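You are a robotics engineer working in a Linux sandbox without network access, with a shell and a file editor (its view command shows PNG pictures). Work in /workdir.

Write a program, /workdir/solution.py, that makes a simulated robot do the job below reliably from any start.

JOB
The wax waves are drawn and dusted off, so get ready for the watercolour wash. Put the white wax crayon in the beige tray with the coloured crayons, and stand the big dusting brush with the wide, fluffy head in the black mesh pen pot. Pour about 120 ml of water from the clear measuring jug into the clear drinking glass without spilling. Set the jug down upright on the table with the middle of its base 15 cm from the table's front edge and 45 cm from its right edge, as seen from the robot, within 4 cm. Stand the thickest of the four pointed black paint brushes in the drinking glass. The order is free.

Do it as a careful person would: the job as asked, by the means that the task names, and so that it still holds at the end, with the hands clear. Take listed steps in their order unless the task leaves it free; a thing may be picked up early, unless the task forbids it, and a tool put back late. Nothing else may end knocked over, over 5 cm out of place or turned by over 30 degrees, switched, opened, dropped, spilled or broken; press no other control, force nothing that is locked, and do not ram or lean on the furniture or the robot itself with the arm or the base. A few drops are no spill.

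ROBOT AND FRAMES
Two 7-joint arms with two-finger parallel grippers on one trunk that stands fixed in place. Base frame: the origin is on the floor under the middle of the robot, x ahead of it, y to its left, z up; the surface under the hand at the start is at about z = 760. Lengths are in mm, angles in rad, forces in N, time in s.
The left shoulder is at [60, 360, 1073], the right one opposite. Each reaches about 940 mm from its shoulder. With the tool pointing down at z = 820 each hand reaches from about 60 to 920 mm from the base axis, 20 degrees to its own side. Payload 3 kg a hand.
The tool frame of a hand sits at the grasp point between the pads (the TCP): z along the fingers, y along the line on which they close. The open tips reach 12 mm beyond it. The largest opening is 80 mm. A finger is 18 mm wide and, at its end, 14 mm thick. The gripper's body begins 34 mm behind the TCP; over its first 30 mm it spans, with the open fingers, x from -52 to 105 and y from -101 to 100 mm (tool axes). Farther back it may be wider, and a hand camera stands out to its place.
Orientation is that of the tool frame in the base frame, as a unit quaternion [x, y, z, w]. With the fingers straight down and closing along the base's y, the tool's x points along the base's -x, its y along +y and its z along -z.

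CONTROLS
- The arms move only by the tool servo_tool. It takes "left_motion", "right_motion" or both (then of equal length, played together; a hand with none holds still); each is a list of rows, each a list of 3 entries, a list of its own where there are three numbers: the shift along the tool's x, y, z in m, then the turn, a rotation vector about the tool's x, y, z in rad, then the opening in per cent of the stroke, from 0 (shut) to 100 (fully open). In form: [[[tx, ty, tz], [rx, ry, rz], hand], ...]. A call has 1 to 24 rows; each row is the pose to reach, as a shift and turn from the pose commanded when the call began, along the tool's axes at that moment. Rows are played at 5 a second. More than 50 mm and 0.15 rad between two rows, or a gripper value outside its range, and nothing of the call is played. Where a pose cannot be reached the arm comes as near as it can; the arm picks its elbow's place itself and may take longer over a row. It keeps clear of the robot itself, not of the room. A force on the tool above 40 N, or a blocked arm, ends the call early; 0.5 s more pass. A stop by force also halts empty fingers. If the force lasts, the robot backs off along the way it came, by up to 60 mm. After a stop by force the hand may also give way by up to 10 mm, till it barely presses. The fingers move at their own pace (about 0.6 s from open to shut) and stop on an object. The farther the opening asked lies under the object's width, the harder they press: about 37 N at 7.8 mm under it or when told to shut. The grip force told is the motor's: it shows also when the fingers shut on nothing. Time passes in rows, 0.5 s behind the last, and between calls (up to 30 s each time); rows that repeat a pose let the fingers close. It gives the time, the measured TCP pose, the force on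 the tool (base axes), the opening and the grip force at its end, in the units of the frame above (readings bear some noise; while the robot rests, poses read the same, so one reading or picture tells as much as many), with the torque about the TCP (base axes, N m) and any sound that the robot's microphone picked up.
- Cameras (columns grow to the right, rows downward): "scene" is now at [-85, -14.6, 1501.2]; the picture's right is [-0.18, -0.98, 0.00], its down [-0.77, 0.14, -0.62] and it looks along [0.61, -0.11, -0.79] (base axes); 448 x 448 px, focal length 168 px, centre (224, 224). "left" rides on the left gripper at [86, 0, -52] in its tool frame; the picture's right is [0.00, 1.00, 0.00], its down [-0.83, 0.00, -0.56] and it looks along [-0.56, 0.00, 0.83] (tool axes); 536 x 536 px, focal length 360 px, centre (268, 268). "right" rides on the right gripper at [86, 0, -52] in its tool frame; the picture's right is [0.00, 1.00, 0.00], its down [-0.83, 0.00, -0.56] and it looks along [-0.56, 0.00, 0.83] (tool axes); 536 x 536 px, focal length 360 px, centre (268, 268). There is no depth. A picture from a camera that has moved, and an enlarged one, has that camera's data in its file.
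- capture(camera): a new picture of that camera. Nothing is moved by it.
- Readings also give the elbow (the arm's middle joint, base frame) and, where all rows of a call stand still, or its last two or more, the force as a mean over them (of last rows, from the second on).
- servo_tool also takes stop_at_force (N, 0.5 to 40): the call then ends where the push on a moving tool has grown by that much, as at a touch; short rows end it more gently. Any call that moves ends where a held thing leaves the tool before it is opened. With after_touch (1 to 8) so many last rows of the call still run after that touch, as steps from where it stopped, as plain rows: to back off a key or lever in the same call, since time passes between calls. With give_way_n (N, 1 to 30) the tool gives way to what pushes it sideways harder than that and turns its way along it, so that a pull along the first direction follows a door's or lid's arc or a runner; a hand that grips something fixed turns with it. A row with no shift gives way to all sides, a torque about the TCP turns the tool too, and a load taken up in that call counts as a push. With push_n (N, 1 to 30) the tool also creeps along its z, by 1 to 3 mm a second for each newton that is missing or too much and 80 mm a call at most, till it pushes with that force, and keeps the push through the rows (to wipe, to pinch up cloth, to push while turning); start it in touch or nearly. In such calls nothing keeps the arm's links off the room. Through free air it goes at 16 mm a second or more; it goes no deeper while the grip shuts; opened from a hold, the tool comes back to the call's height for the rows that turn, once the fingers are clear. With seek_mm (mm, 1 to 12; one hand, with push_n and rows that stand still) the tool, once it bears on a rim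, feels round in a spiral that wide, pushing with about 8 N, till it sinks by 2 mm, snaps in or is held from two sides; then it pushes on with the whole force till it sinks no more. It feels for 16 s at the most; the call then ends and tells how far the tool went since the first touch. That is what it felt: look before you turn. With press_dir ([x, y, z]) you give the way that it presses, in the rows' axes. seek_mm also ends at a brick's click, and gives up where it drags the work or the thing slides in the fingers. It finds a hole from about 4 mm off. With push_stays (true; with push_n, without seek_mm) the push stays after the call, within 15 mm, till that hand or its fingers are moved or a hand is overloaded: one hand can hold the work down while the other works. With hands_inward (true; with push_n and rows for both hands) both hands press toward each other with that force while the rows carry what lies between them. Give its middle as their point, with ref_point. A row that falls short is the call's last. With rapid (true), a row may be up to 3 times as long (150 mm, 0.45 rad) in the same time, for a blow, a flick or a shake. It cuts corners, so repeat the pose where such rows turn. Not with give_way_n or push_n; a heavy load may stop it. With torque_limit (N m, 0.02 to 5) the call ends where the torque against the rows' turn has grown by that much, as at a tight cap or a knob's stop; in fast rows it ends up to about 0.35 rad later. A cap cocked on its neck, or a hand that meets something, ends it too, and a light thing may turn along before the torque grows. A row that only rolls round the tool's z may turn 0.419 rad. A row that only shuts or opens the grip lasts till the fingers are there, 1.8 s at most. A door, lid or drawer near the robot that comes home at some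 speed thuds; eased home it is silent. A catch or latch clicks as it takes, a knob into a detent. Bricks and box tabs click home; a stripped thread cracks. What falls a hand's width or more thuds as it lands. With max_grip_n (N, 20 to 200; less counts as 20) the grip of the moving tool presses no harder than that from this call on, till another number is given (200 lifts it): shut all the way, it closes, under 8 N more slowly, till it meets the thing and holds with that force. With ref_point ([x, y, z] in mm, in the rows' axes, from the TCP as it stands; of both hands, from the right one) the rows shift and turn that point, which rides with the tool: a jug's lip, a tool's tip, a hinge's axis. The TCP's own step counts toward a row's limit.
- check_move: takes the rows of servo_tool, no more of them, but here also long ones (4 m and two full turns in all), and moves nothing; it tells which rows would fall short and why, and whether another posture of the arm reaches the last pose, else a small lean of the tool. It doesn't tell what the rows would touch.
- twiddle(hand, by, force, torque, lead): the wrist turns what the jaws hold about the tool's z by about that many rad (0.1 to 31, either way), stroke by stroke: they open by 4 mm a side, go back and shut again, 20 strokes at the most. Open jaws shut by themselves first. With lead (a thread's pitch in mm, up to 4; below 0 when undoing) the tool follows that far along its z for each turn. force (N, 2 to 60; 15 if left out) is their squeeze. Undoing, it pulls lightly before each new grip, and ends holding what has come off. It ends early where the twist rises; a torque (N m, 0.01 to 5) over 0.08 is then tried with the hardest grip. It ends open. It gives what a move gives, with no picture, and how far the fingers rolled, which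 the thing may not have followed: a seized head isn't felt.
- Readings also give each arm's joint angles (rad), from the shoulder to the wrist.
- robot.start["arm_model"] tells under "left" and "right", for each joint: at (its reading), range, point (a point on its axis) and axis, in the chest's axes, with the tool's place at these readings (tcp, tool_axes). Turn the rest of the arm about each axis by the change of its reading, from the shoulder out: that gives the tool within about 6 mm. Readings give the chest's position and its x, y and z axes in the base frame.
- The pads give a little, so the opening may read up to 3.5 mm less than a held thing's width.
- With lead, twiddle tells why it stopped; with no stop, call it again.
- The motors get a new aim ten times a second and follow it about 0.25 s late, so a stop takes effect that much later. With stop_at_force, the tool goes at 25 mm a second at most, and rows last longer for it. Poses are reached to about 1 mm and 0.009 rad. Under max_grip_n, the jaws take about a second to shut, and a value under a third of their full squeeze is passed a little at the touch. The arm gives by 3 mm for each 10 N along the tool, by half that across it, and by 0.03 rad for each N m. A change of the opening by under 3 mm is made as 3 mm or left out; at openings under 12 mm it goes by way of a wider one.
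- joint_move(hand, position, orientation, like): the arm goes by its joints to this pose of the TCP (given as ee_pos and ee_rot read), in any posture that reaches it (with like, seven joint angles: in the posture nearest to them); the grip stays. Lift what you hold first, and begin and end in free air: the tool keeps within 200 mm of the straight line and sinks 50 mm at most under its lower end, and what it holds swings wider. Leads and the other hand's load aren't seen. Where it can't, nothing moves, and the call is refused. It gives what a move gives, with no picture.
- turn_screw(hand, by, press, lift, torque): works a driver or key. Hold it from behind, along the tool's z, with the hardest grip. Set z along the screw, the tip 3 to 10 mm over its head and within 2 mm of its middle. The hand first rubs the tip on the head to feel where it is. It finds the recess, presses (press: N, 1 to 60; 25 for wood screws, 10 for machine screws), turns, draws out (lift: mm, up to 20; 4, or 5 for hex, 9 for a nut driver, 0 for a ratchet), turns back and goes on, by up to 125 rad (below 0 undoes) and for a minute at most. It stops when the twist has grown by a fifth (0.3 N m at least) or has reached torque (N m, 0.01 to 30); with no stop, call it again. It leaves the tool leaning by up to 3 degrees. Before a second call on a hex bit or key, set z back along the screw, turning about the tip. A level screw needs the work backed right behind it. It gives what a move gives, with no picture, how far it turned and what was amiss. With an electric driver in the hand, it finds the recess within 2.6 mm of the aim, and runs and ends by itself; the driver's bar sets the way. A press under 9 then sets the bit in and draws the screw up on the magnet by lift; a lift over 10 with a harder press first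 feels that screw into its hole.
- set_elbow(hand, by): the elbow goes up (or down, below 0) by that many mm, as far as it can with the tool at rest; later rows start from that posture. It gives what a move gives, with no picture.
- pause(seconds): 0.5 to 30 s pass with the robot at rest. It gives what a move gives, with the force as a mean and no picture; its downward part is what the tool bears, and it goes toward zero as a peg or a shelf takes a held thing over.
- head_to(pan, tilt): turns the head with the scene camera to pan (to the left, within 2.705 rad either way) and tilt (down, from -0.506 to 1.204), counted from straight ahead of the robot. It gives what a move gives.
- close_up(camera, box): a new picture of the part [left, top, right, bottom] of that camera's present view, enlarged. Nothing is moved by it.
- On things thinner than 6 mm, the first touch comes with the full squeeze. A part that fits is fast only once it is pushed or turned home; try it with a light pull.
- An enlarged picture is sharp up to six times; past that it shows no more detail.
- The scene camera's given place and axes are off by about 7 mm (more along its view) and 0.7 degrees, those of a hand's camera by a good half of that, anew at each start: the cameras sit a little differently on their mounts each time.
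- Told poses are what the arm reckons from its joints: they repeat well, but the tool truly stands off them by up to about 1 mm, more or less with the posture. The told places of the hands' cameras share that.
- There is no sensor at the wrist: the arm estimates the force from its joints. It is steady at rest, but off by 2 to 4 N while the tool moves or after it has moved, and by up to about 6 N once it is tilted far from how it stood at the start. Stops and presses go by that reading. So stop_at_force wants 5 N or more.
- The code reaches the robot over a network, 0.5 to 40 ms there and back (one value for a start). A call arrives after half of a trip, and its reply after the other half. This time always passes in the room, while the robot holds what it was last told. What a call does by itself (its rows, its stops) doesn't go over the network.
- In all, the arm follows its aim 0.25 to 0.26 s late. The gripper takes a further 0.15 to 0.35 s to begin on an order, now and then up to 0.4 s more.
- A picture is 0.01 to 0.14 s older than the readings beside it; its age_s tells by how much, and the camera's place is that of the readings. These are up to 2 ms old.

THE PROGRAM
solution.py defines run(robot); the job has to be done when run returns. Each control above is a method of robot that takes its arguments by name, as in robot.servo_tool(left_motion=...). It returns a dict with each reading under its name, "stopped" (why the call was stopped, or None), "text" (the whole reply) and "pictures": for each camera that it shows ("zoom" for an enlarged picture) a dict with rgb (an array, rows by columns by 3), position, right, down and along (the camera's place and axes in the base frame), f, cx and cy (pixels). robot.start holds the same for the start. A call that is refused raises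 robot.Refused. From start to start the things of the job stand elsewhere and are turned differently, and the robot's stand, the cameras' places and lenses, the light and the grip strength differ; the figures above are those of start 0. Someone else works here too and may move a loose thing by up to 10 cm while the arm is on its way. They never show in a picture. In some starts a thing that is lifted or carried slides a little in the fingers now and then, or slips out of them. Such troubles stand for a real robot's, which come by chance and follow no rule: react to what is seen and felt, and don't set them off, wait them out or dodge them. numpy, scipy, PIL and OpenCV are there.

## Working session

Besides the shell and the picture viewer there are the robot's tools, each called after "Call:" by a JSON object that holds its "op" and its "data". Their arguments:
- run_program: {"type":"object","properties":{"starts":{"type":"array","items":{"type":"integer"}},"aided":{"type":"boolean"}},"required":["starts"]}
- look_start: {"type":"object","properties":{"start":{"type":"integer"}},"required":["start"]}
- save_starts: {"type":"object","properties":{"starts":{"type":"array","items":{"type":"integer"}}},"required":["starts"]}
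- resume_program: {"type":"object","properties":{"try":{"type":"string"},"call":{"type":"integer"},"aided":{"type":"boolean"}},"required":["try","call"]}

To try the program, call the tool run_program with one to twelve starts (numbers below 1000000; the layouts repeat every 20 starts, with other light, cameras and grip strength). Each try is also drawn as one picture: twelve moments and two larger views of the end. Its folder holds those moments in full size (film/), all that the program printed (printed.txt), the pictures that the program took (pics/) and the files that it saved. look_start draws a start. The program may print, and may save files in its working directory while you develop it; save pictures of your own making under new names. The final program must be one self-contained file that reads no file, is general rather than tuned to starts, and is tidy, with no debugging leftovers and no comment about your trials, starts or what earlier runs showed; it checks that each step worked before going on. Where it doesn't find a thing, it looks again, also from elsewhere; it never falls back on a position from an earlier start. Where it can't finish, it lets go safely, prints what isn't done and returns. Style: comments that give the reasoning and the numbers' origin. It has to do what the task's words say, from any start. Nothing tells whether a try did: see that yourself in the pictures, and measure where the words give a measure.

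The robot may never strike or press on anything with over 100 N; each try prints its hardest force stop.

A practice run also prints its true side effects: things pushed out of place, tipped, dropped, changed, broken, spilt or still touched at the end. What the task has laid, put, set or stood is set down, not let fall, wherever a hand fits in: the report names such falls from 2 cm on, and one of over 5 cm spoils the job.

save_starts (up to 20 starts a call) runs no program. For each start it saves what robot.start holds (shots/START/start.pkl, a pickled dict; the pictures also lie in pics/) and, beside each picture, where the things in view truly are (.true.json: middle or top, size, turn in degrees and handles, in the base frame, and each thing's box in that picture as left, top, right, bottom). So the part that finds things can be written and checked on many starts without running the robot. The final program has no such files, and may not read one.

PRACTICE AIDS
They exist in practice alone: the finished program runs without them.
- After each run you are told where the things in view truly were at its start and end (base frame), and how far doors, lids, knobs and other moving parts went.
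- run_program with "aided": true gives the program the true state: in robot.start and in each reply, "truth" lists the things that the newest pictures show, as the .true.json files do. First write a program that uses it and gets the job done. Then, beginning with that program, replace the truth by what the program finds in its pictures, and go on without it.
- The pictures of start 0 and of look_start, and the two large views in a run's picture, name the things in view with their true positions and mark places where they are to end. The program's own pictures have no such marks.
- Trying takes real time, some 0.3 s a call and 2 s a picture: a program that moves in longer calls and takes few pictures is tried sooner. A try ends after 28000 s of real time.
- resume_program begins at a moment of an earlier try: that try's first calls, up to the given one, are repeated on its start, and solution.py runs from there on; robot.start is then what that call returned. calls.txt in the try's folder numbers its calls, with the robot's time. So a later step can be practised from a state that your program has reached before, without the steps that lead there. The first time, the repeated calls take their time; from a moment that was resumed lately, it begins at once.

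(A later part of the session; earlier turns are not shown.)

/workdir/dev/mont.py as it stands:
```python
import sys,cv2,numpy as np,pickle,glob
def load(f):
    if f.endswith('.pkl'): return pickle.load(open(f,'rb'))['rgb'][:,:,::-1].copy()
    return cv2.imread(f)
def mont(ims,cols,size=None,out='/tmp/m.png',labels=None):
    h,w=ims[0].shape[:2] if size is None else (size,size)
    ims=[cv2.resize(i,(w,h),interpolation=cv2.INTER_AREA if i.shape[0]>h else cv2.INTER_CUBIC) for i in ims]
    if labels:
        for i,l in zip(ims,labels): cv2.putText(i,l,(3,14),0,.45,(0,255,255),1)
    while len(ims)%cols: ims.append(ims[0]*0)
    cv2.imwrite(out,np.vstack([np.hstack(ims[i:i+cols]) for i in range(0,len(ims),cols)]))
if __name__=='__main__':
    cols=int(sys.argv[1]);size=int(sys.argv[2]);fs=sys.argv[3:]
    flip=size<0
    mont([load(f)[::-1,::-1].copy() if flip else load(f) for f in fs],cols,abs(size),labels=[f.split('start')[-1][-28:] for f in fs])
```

View /tmp/m.png

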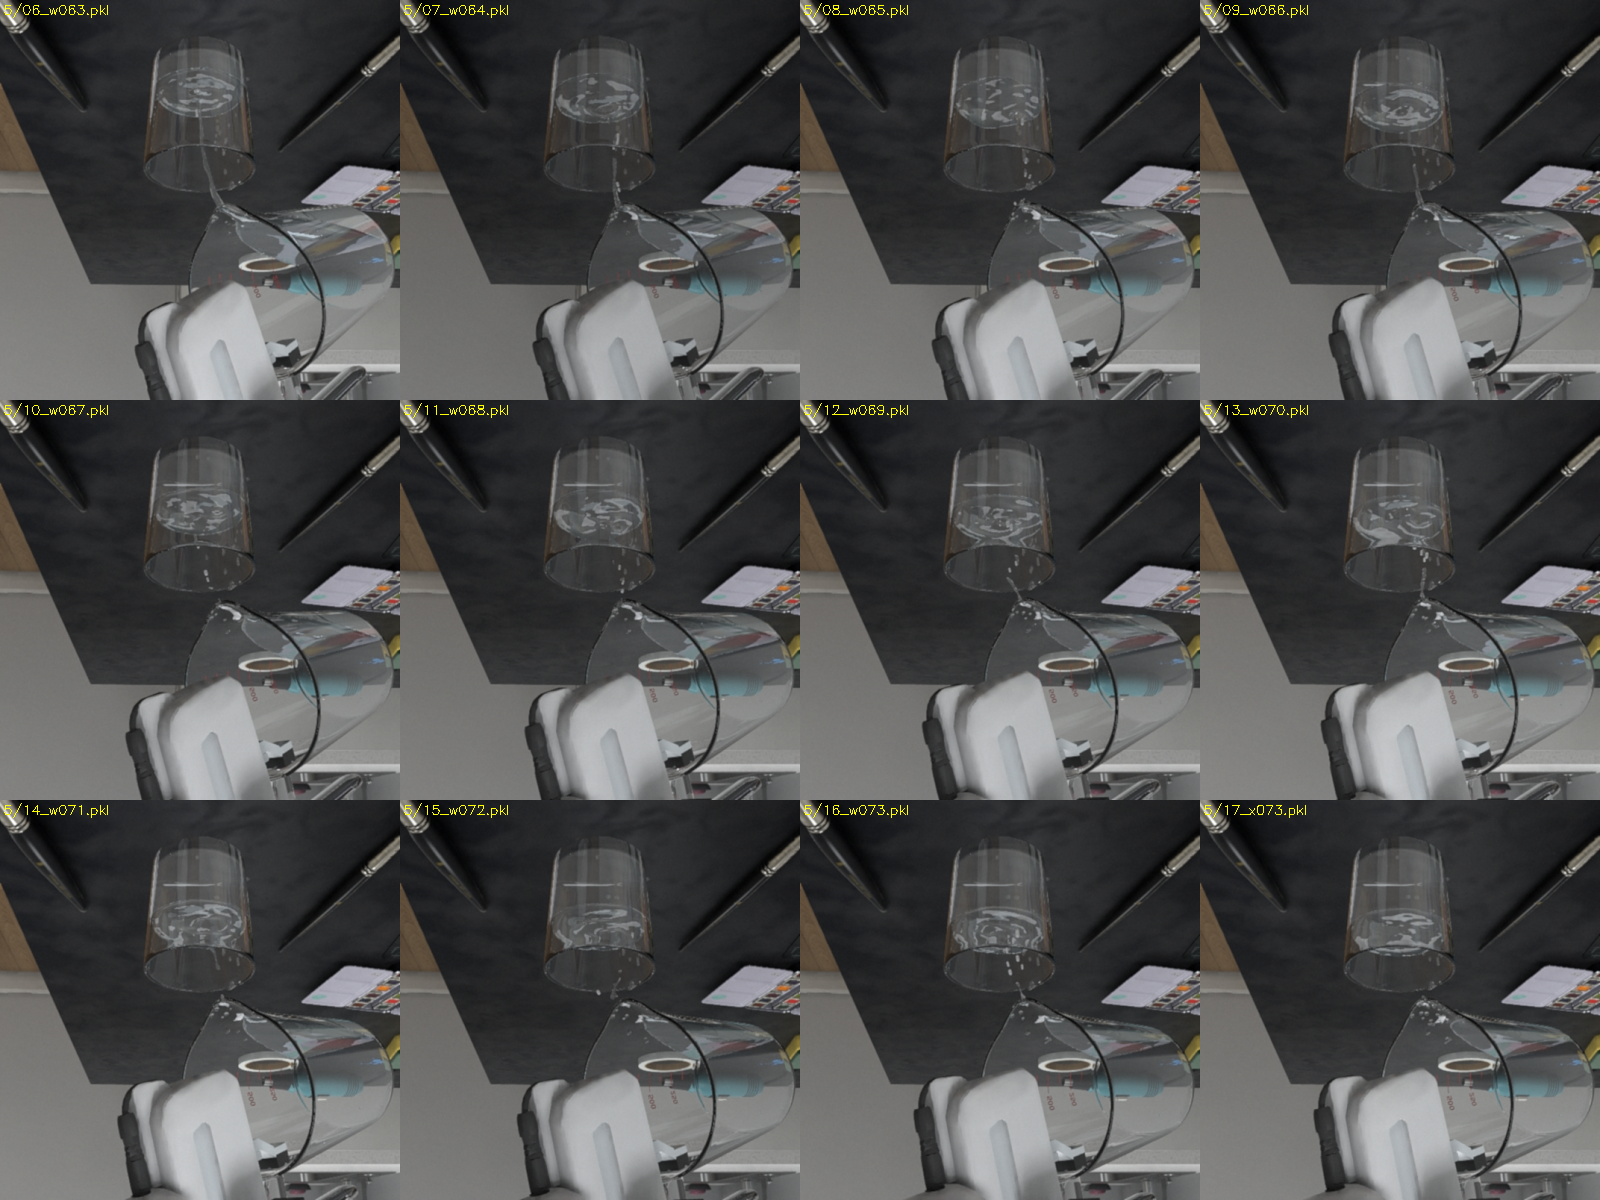

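```bash
cd /workdir; python dev/mont.py 5 -340 $(for s in 5 13 19 7 17; do ls runs/010_start$s/*_w056.pkl runs/010_start$s/*_w063.pkl runs/010_start$s/*_w068.pkl runs/010_start$s/*_x073.pkl runs/010_start$s/*_endz.pkl; done)
```

```text
(no output)
```

View /tmp/m.png

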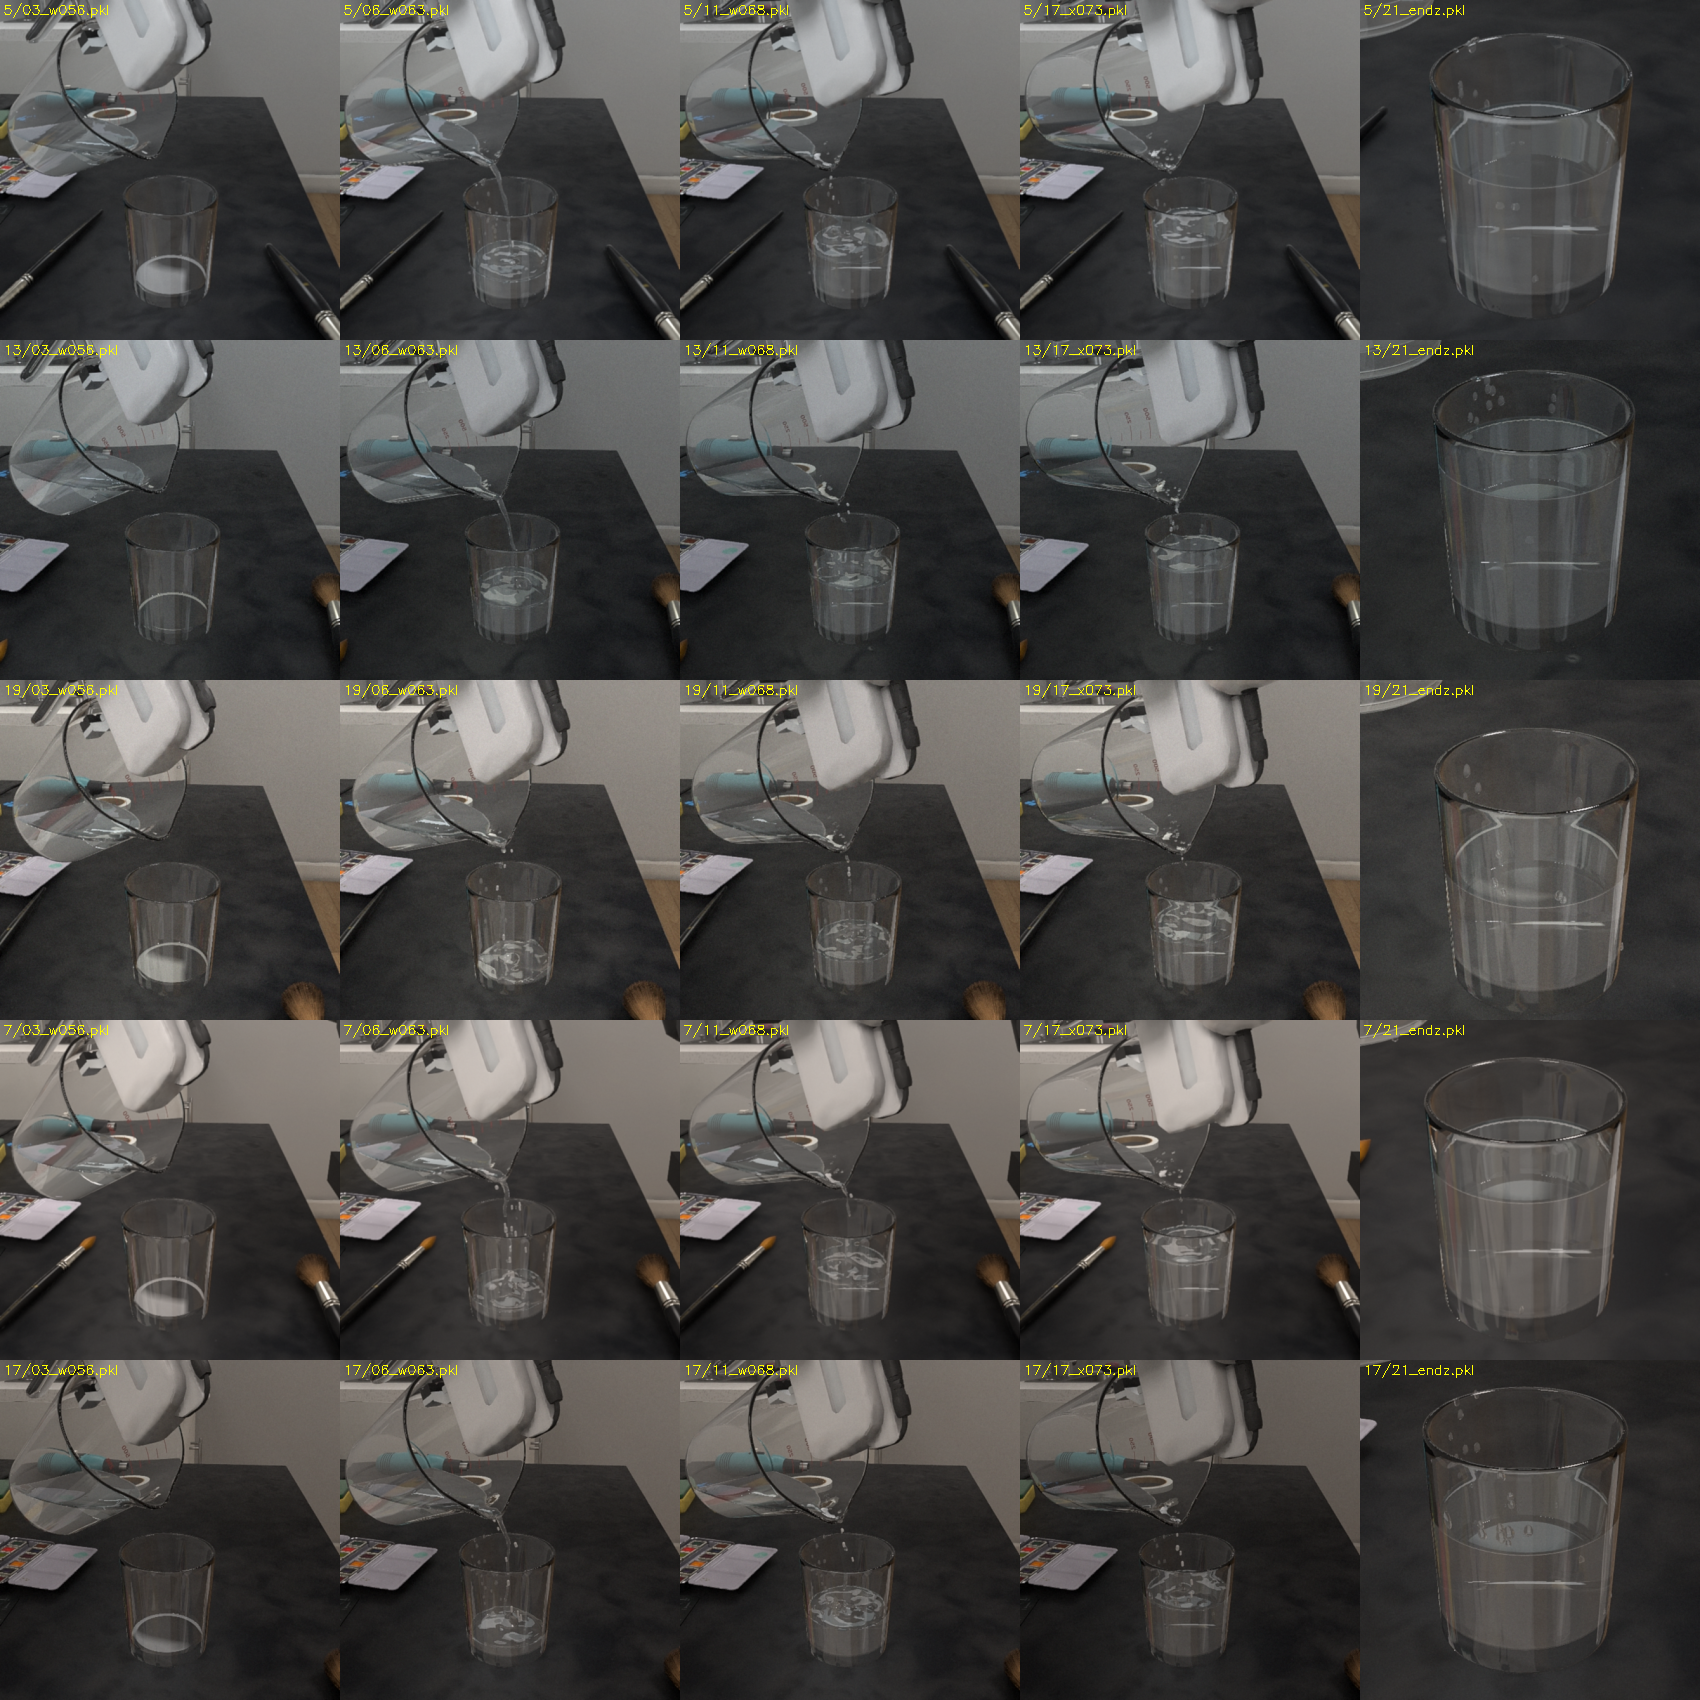

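```bash
cd /workdir
python dev/mont.py 4 -480 runs/008_start30/0[0-9]_*.pkl runs/008_start30/1[12]*.pkl
```

```text
(no output)
```

View /tmp/m.png

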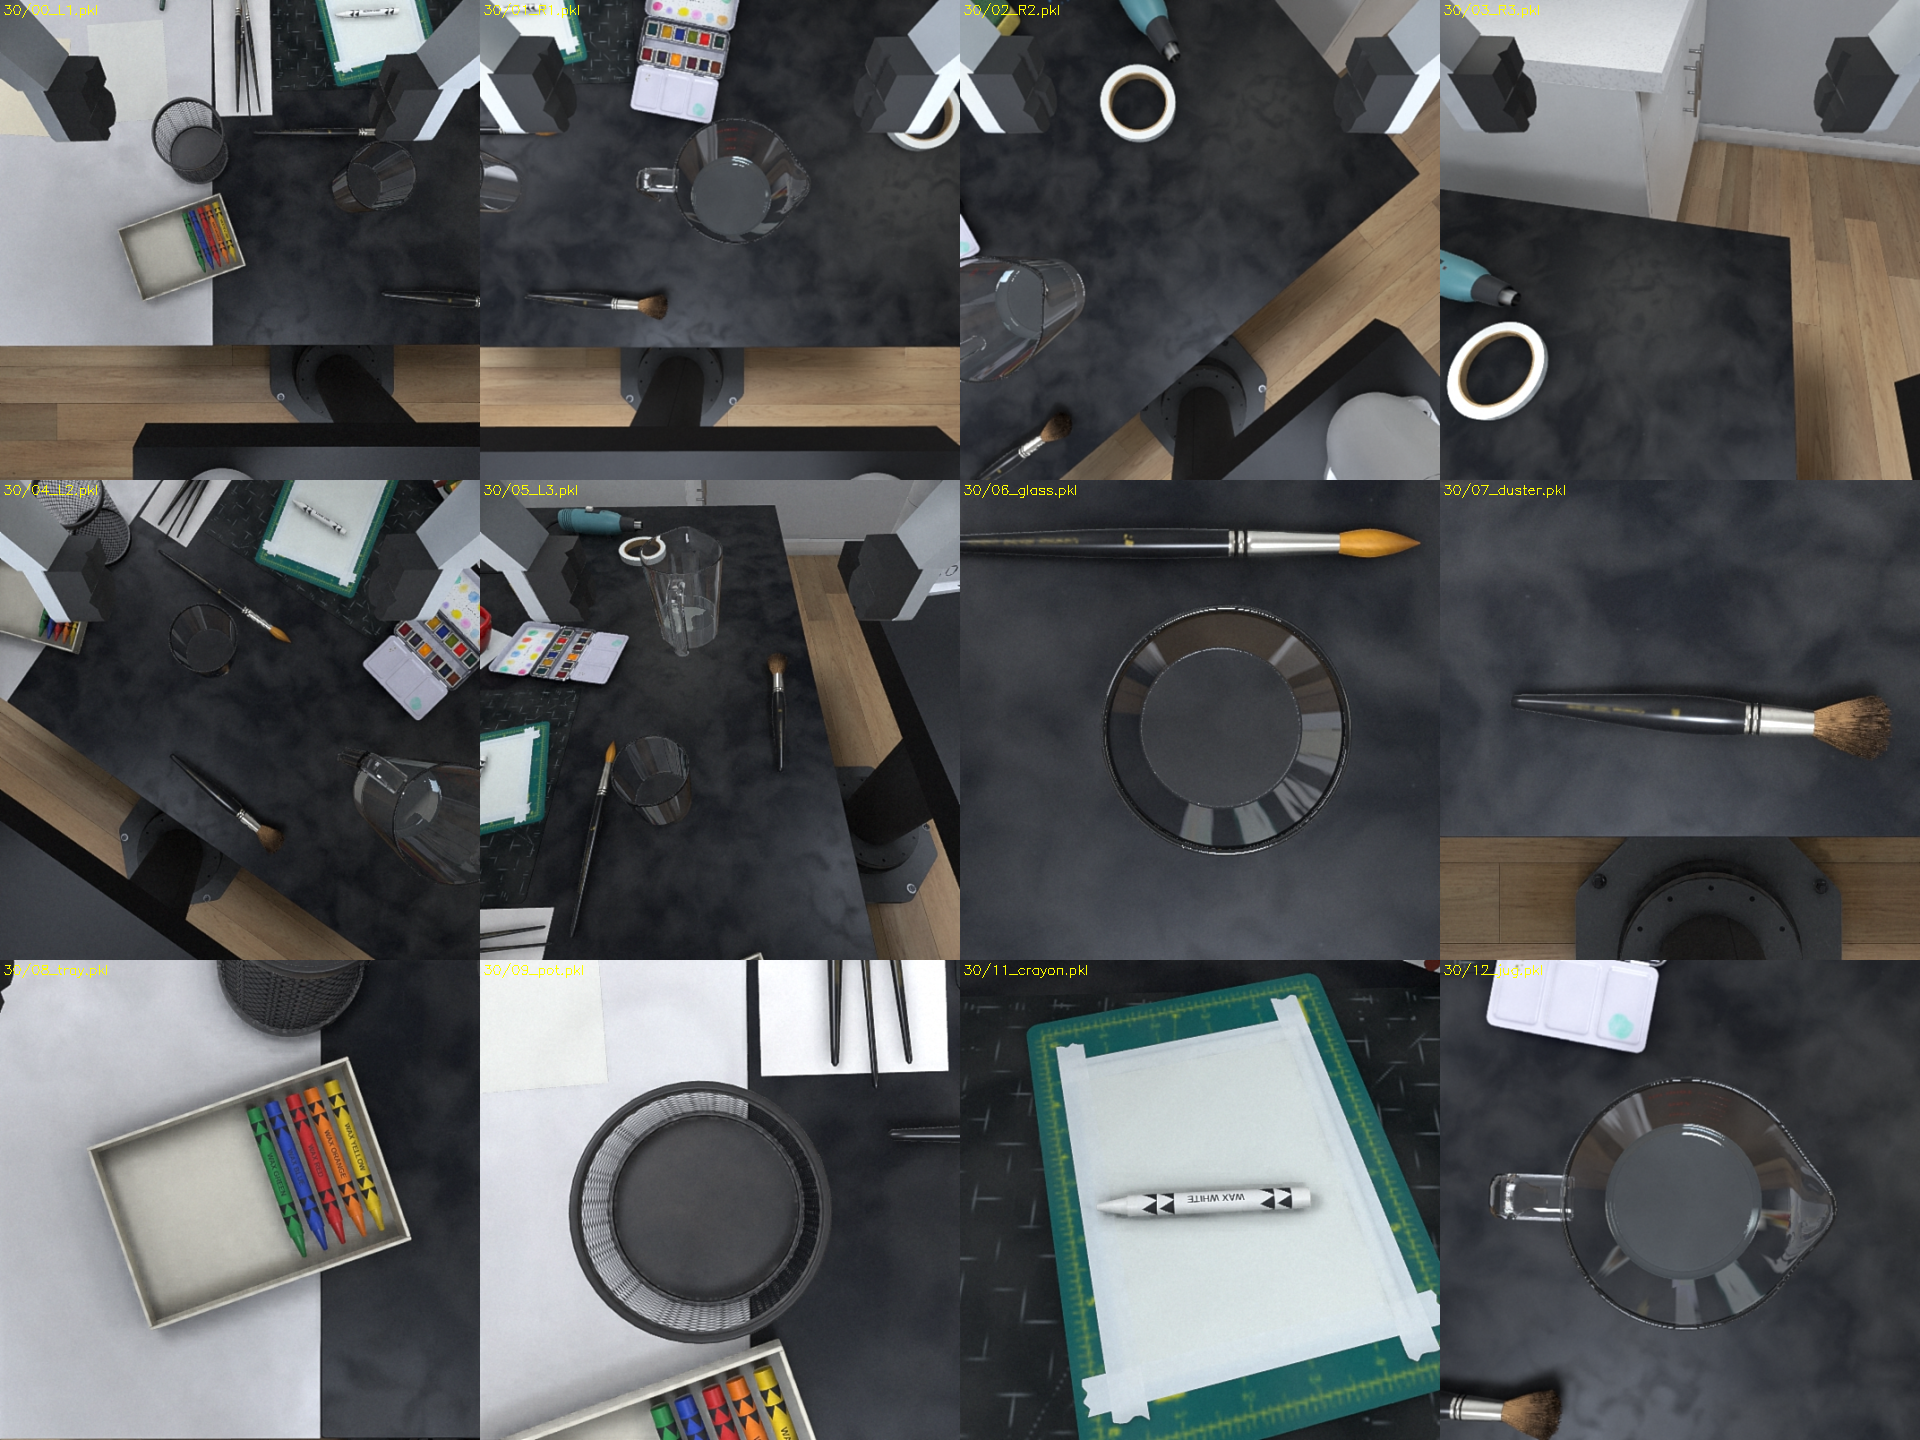

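```bash
cd /workdir; python - <<'E'
import pickle,json,numpy as np
d=pickle.load(open('runs/008_start30/00_L1.pkl','rb'))
print({k:(v if k not in('rgb','truth','state') else '') for k,v in d.items()})
print(d['state'])
for k,v in d['truth'].items(): print(k,{a:b for a,b in v.items() if a not in('name','box','boxes')})
s=pickle.load(open('runs/008_start30/start.pkl','rb')); print({k:v for k,v in s['scene'].items() if k!='rgb'})
s=pickle.load(open('shots/0/start.pkl','rb')); print(s['arm_model']['left'])
E
python dev/mont.py 4 400 runs/010_start13/0[0-2]*.pkl runs/010_start13/19_own.pkl runs/009_start19/*_d{pre,held,above,aboveR,aboveS}.pkl runs/009_start19/*_p{held,above,aboveR}.pkl
```

```text
{'position': array([ 470.9,  331. , 1221.3]), 'right': array([-1.e-04,  1.e+00,  0.e+00]), 'down': array([ 1.0e+00,  1.0e-04, -1.2e-03]), 'along': array([-0.0012,  0.    , -1.    ]), 'f': 359.6, 'cx': 268.0, 'cy': 268.0, 'age_s': 0.092, 'rgb': '', 'truth': '', 'state': ''}
{'stopped': None, 't': 1.6, 'left_ee_pos': [512.3, 330.3, 1129.5], 'left_ee_rot': [0.001, 0.956, -0.001, -0.295], 'left_ft_force': [-0.4, -1.7, 3.0], 'left_wrist_torque': [-0.02, -0.33, -0.22], 'left_opening': 79.9, 'left_finger_force': 0.1, 'left_joint angles': [0.019, 0.073, 0.033, 1.791, 0.028, 1.874, 0.052], 'left_elbow': [166.0, 355.1, 1382.0], 'right_ee_pos': [409.3, -31.9, 1090.3], 'right_ee_rot': [0.0, 1.0, 0.0, 0.0], 'right_ft_force': [0.0, -0.5, 0.2], 'right_wrist_torque': [0.11, -0.04, 0.03], 'right_opening': 79.9, 'right_finger_force': 0.0, 'right_joint angles': [0.653, -0.22, 0.096, 2.264, 0.023, 1.096, 0.737], 'right_elbow': [63.9, -346.9, 1398.9], "left joints allow a turn about the tool's z of": [3.665, -1.92], 'chest position': [0.0, -0.2, 1073.1], 'chest axes': [[1.0, 0.0, 0.0001], [0.0, 1.0, 0.0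], [-0.0001, 0.0, 1.0]], 'head pan, tilt': [-0.113, 0.949]}
white wax crayon {'centre': [786.0, 155.0, 768.0], 'size': [88.0, 8.0, 8.0], 'yaw': 93.0, 'tilt': 0, 'foot_top_z': [764.0, 772.0]}
crayon tray {'centre': [460.0, 413.0, 769.0], 'size': [150.0, 105.0, 18.0], 'yaw': 109.0, 'tilt': 0, 'foot_top_z': [760.0, 778.0]}
soft dusting brush {'centre': [386.0, 35.0, 770.0], 'size': [198.0, 31.0, 31.0], 'yaw': -94.0, 'tilt': 3, 'foot_top_z': [749.0, 792.0]}
pen pot {'centre': [590.0, 390.0, 809.0], 'size': [80.0, 80.0, 98.0], 'yaw': -90.0, 'tilt': 0, 'foot_top_z': [760.0, 858.0]}
measuring jug {'centre': [527.0, -132.0, 832.0], 'size': [173.0, 120.0, 145.0], 'yaw': 88.0, 'tilt': 0, 'foot_top_z': [760.0, 905.0], 'handles': [[530.0, -52.0, 840.0]]}
brush glass {'centre': [543.0, 170.0, 806.0], 'size': [80.0, 78.0, 92.0], 'yaw': 17.0, 'tilt': 0, 'foot_top_z': [760.0, 852.0]}
front of the craft table {'top': [455.0, 100.0, 760.0], 'size': [1460.0, 240.0], 'yaw': -90.0}
thick paint brush {'centre': [620.0, 199.0, 766.0], 'size': [225.0, 11.0, 11.0], 'yaw': -90.0, 'tilt': 0, 'foot_top_z': [759.0, 772.0]}
mixing flap {'centre': [668.0, -71.0, 771.0], 'handles': [[638.0, -65.0, 772.0]], 'moves': 'turns', 'axis': [-0.19, -0.98, 0.0], 'pivot': [698.0, -77.0, 773.0], 'now': 180.0, 'shut_open': [0.0, 180.0]}
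yellow wax crayon {'centre': [481.0, 353.0, 766.0], 'size': [88.0, 8.0, 8.0], 'yaw': -161.0, 'tilt': 0, 'foot_top_z': [762.0, 770.0]}
orange wax crayon {'centre': [477.0, 363.0, 766.0], 'size': [88.0, 8.0, 8.0], 'yaw': -160.0, 'tilt': 0, 'foot_top_z': [762.0, 770.0]}
red wax crayon {'centre': [474.0, 374.0, 766.0], 'size': [88.0, 8.0, 8.0], 'yaw': -161.0, 'tilt': 0, 'foot_top_z': [762.0, 770.0]}
blue wax crayon {'centre': [470.0, 385.0, 766.0], 'size': [88.0, 8.0, 8.0], 'yaw': -160.0, 'tilt': 0, 'foot_top_z': [762.0, 770.0]}
green wax crayon {'centre': [466.0, 396.0, 766.0], 'size': [88.0, 8.0, 8.0], 'yaw': -161.0, 'tilt': 0, 'foot_top_z': [762.0, 770.0]}
{'position': array([ -87. ,   -8.8, 1497.7]), 'right': array([-0.1133, -0.9936,  0.    ]), 'down': array([-0.8081,  0.0921, -0.5818]), 'along': array([ 0.5781, -0.0659, -0.8133]), 'f': 209.4, 'cx': 224.0, 'cy': 224.0, 'age_s': 0.078}
{'at': [-0.00454, -0.33039, -0.0267, 2.15251, -0.01012, 1.31842, -0.02967], 'range': [[-2.86234, 2.86234], [-1.72788, 1.72788], [-2.86234, 2.86234], [0.10472, 3.03687], [-2.86234, 2.86234], [-0.57596, 3.12414], [-3.64774, 2.07694]], 'point': [[60.0, 360.0, 0.0], [60.0, 360.0, 0.0], [-42.5, 359.5, 298.9], [35.5, 362.1, 325.7], [427.8, 373.7, 310.0], [427.8, 373.7, 310.0], [515.8, 376.2, 203.1]], 'axis': [[0.0, 0.0, -1.0], [-0.0045, 1.0, 0.0], [0.3244, 0.0015, -0.9459], [-0.0298, 0.9995, -0.0087], [-0.9682, -0.0267, 0.2488], [-0.0273, 0.9996, 0.0011], [-0.0009, -0.0011, 1.0]], 'slides': [False, False, False, False, False, False, False], 'tcp': [515.9, 376.3, 103.1], 'tool_axes': [[-1.0, 0.0024, -0.0009], [0.0024, 1.0, 0.0011], [0.0009, 0.0011, -1.0]]}
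```

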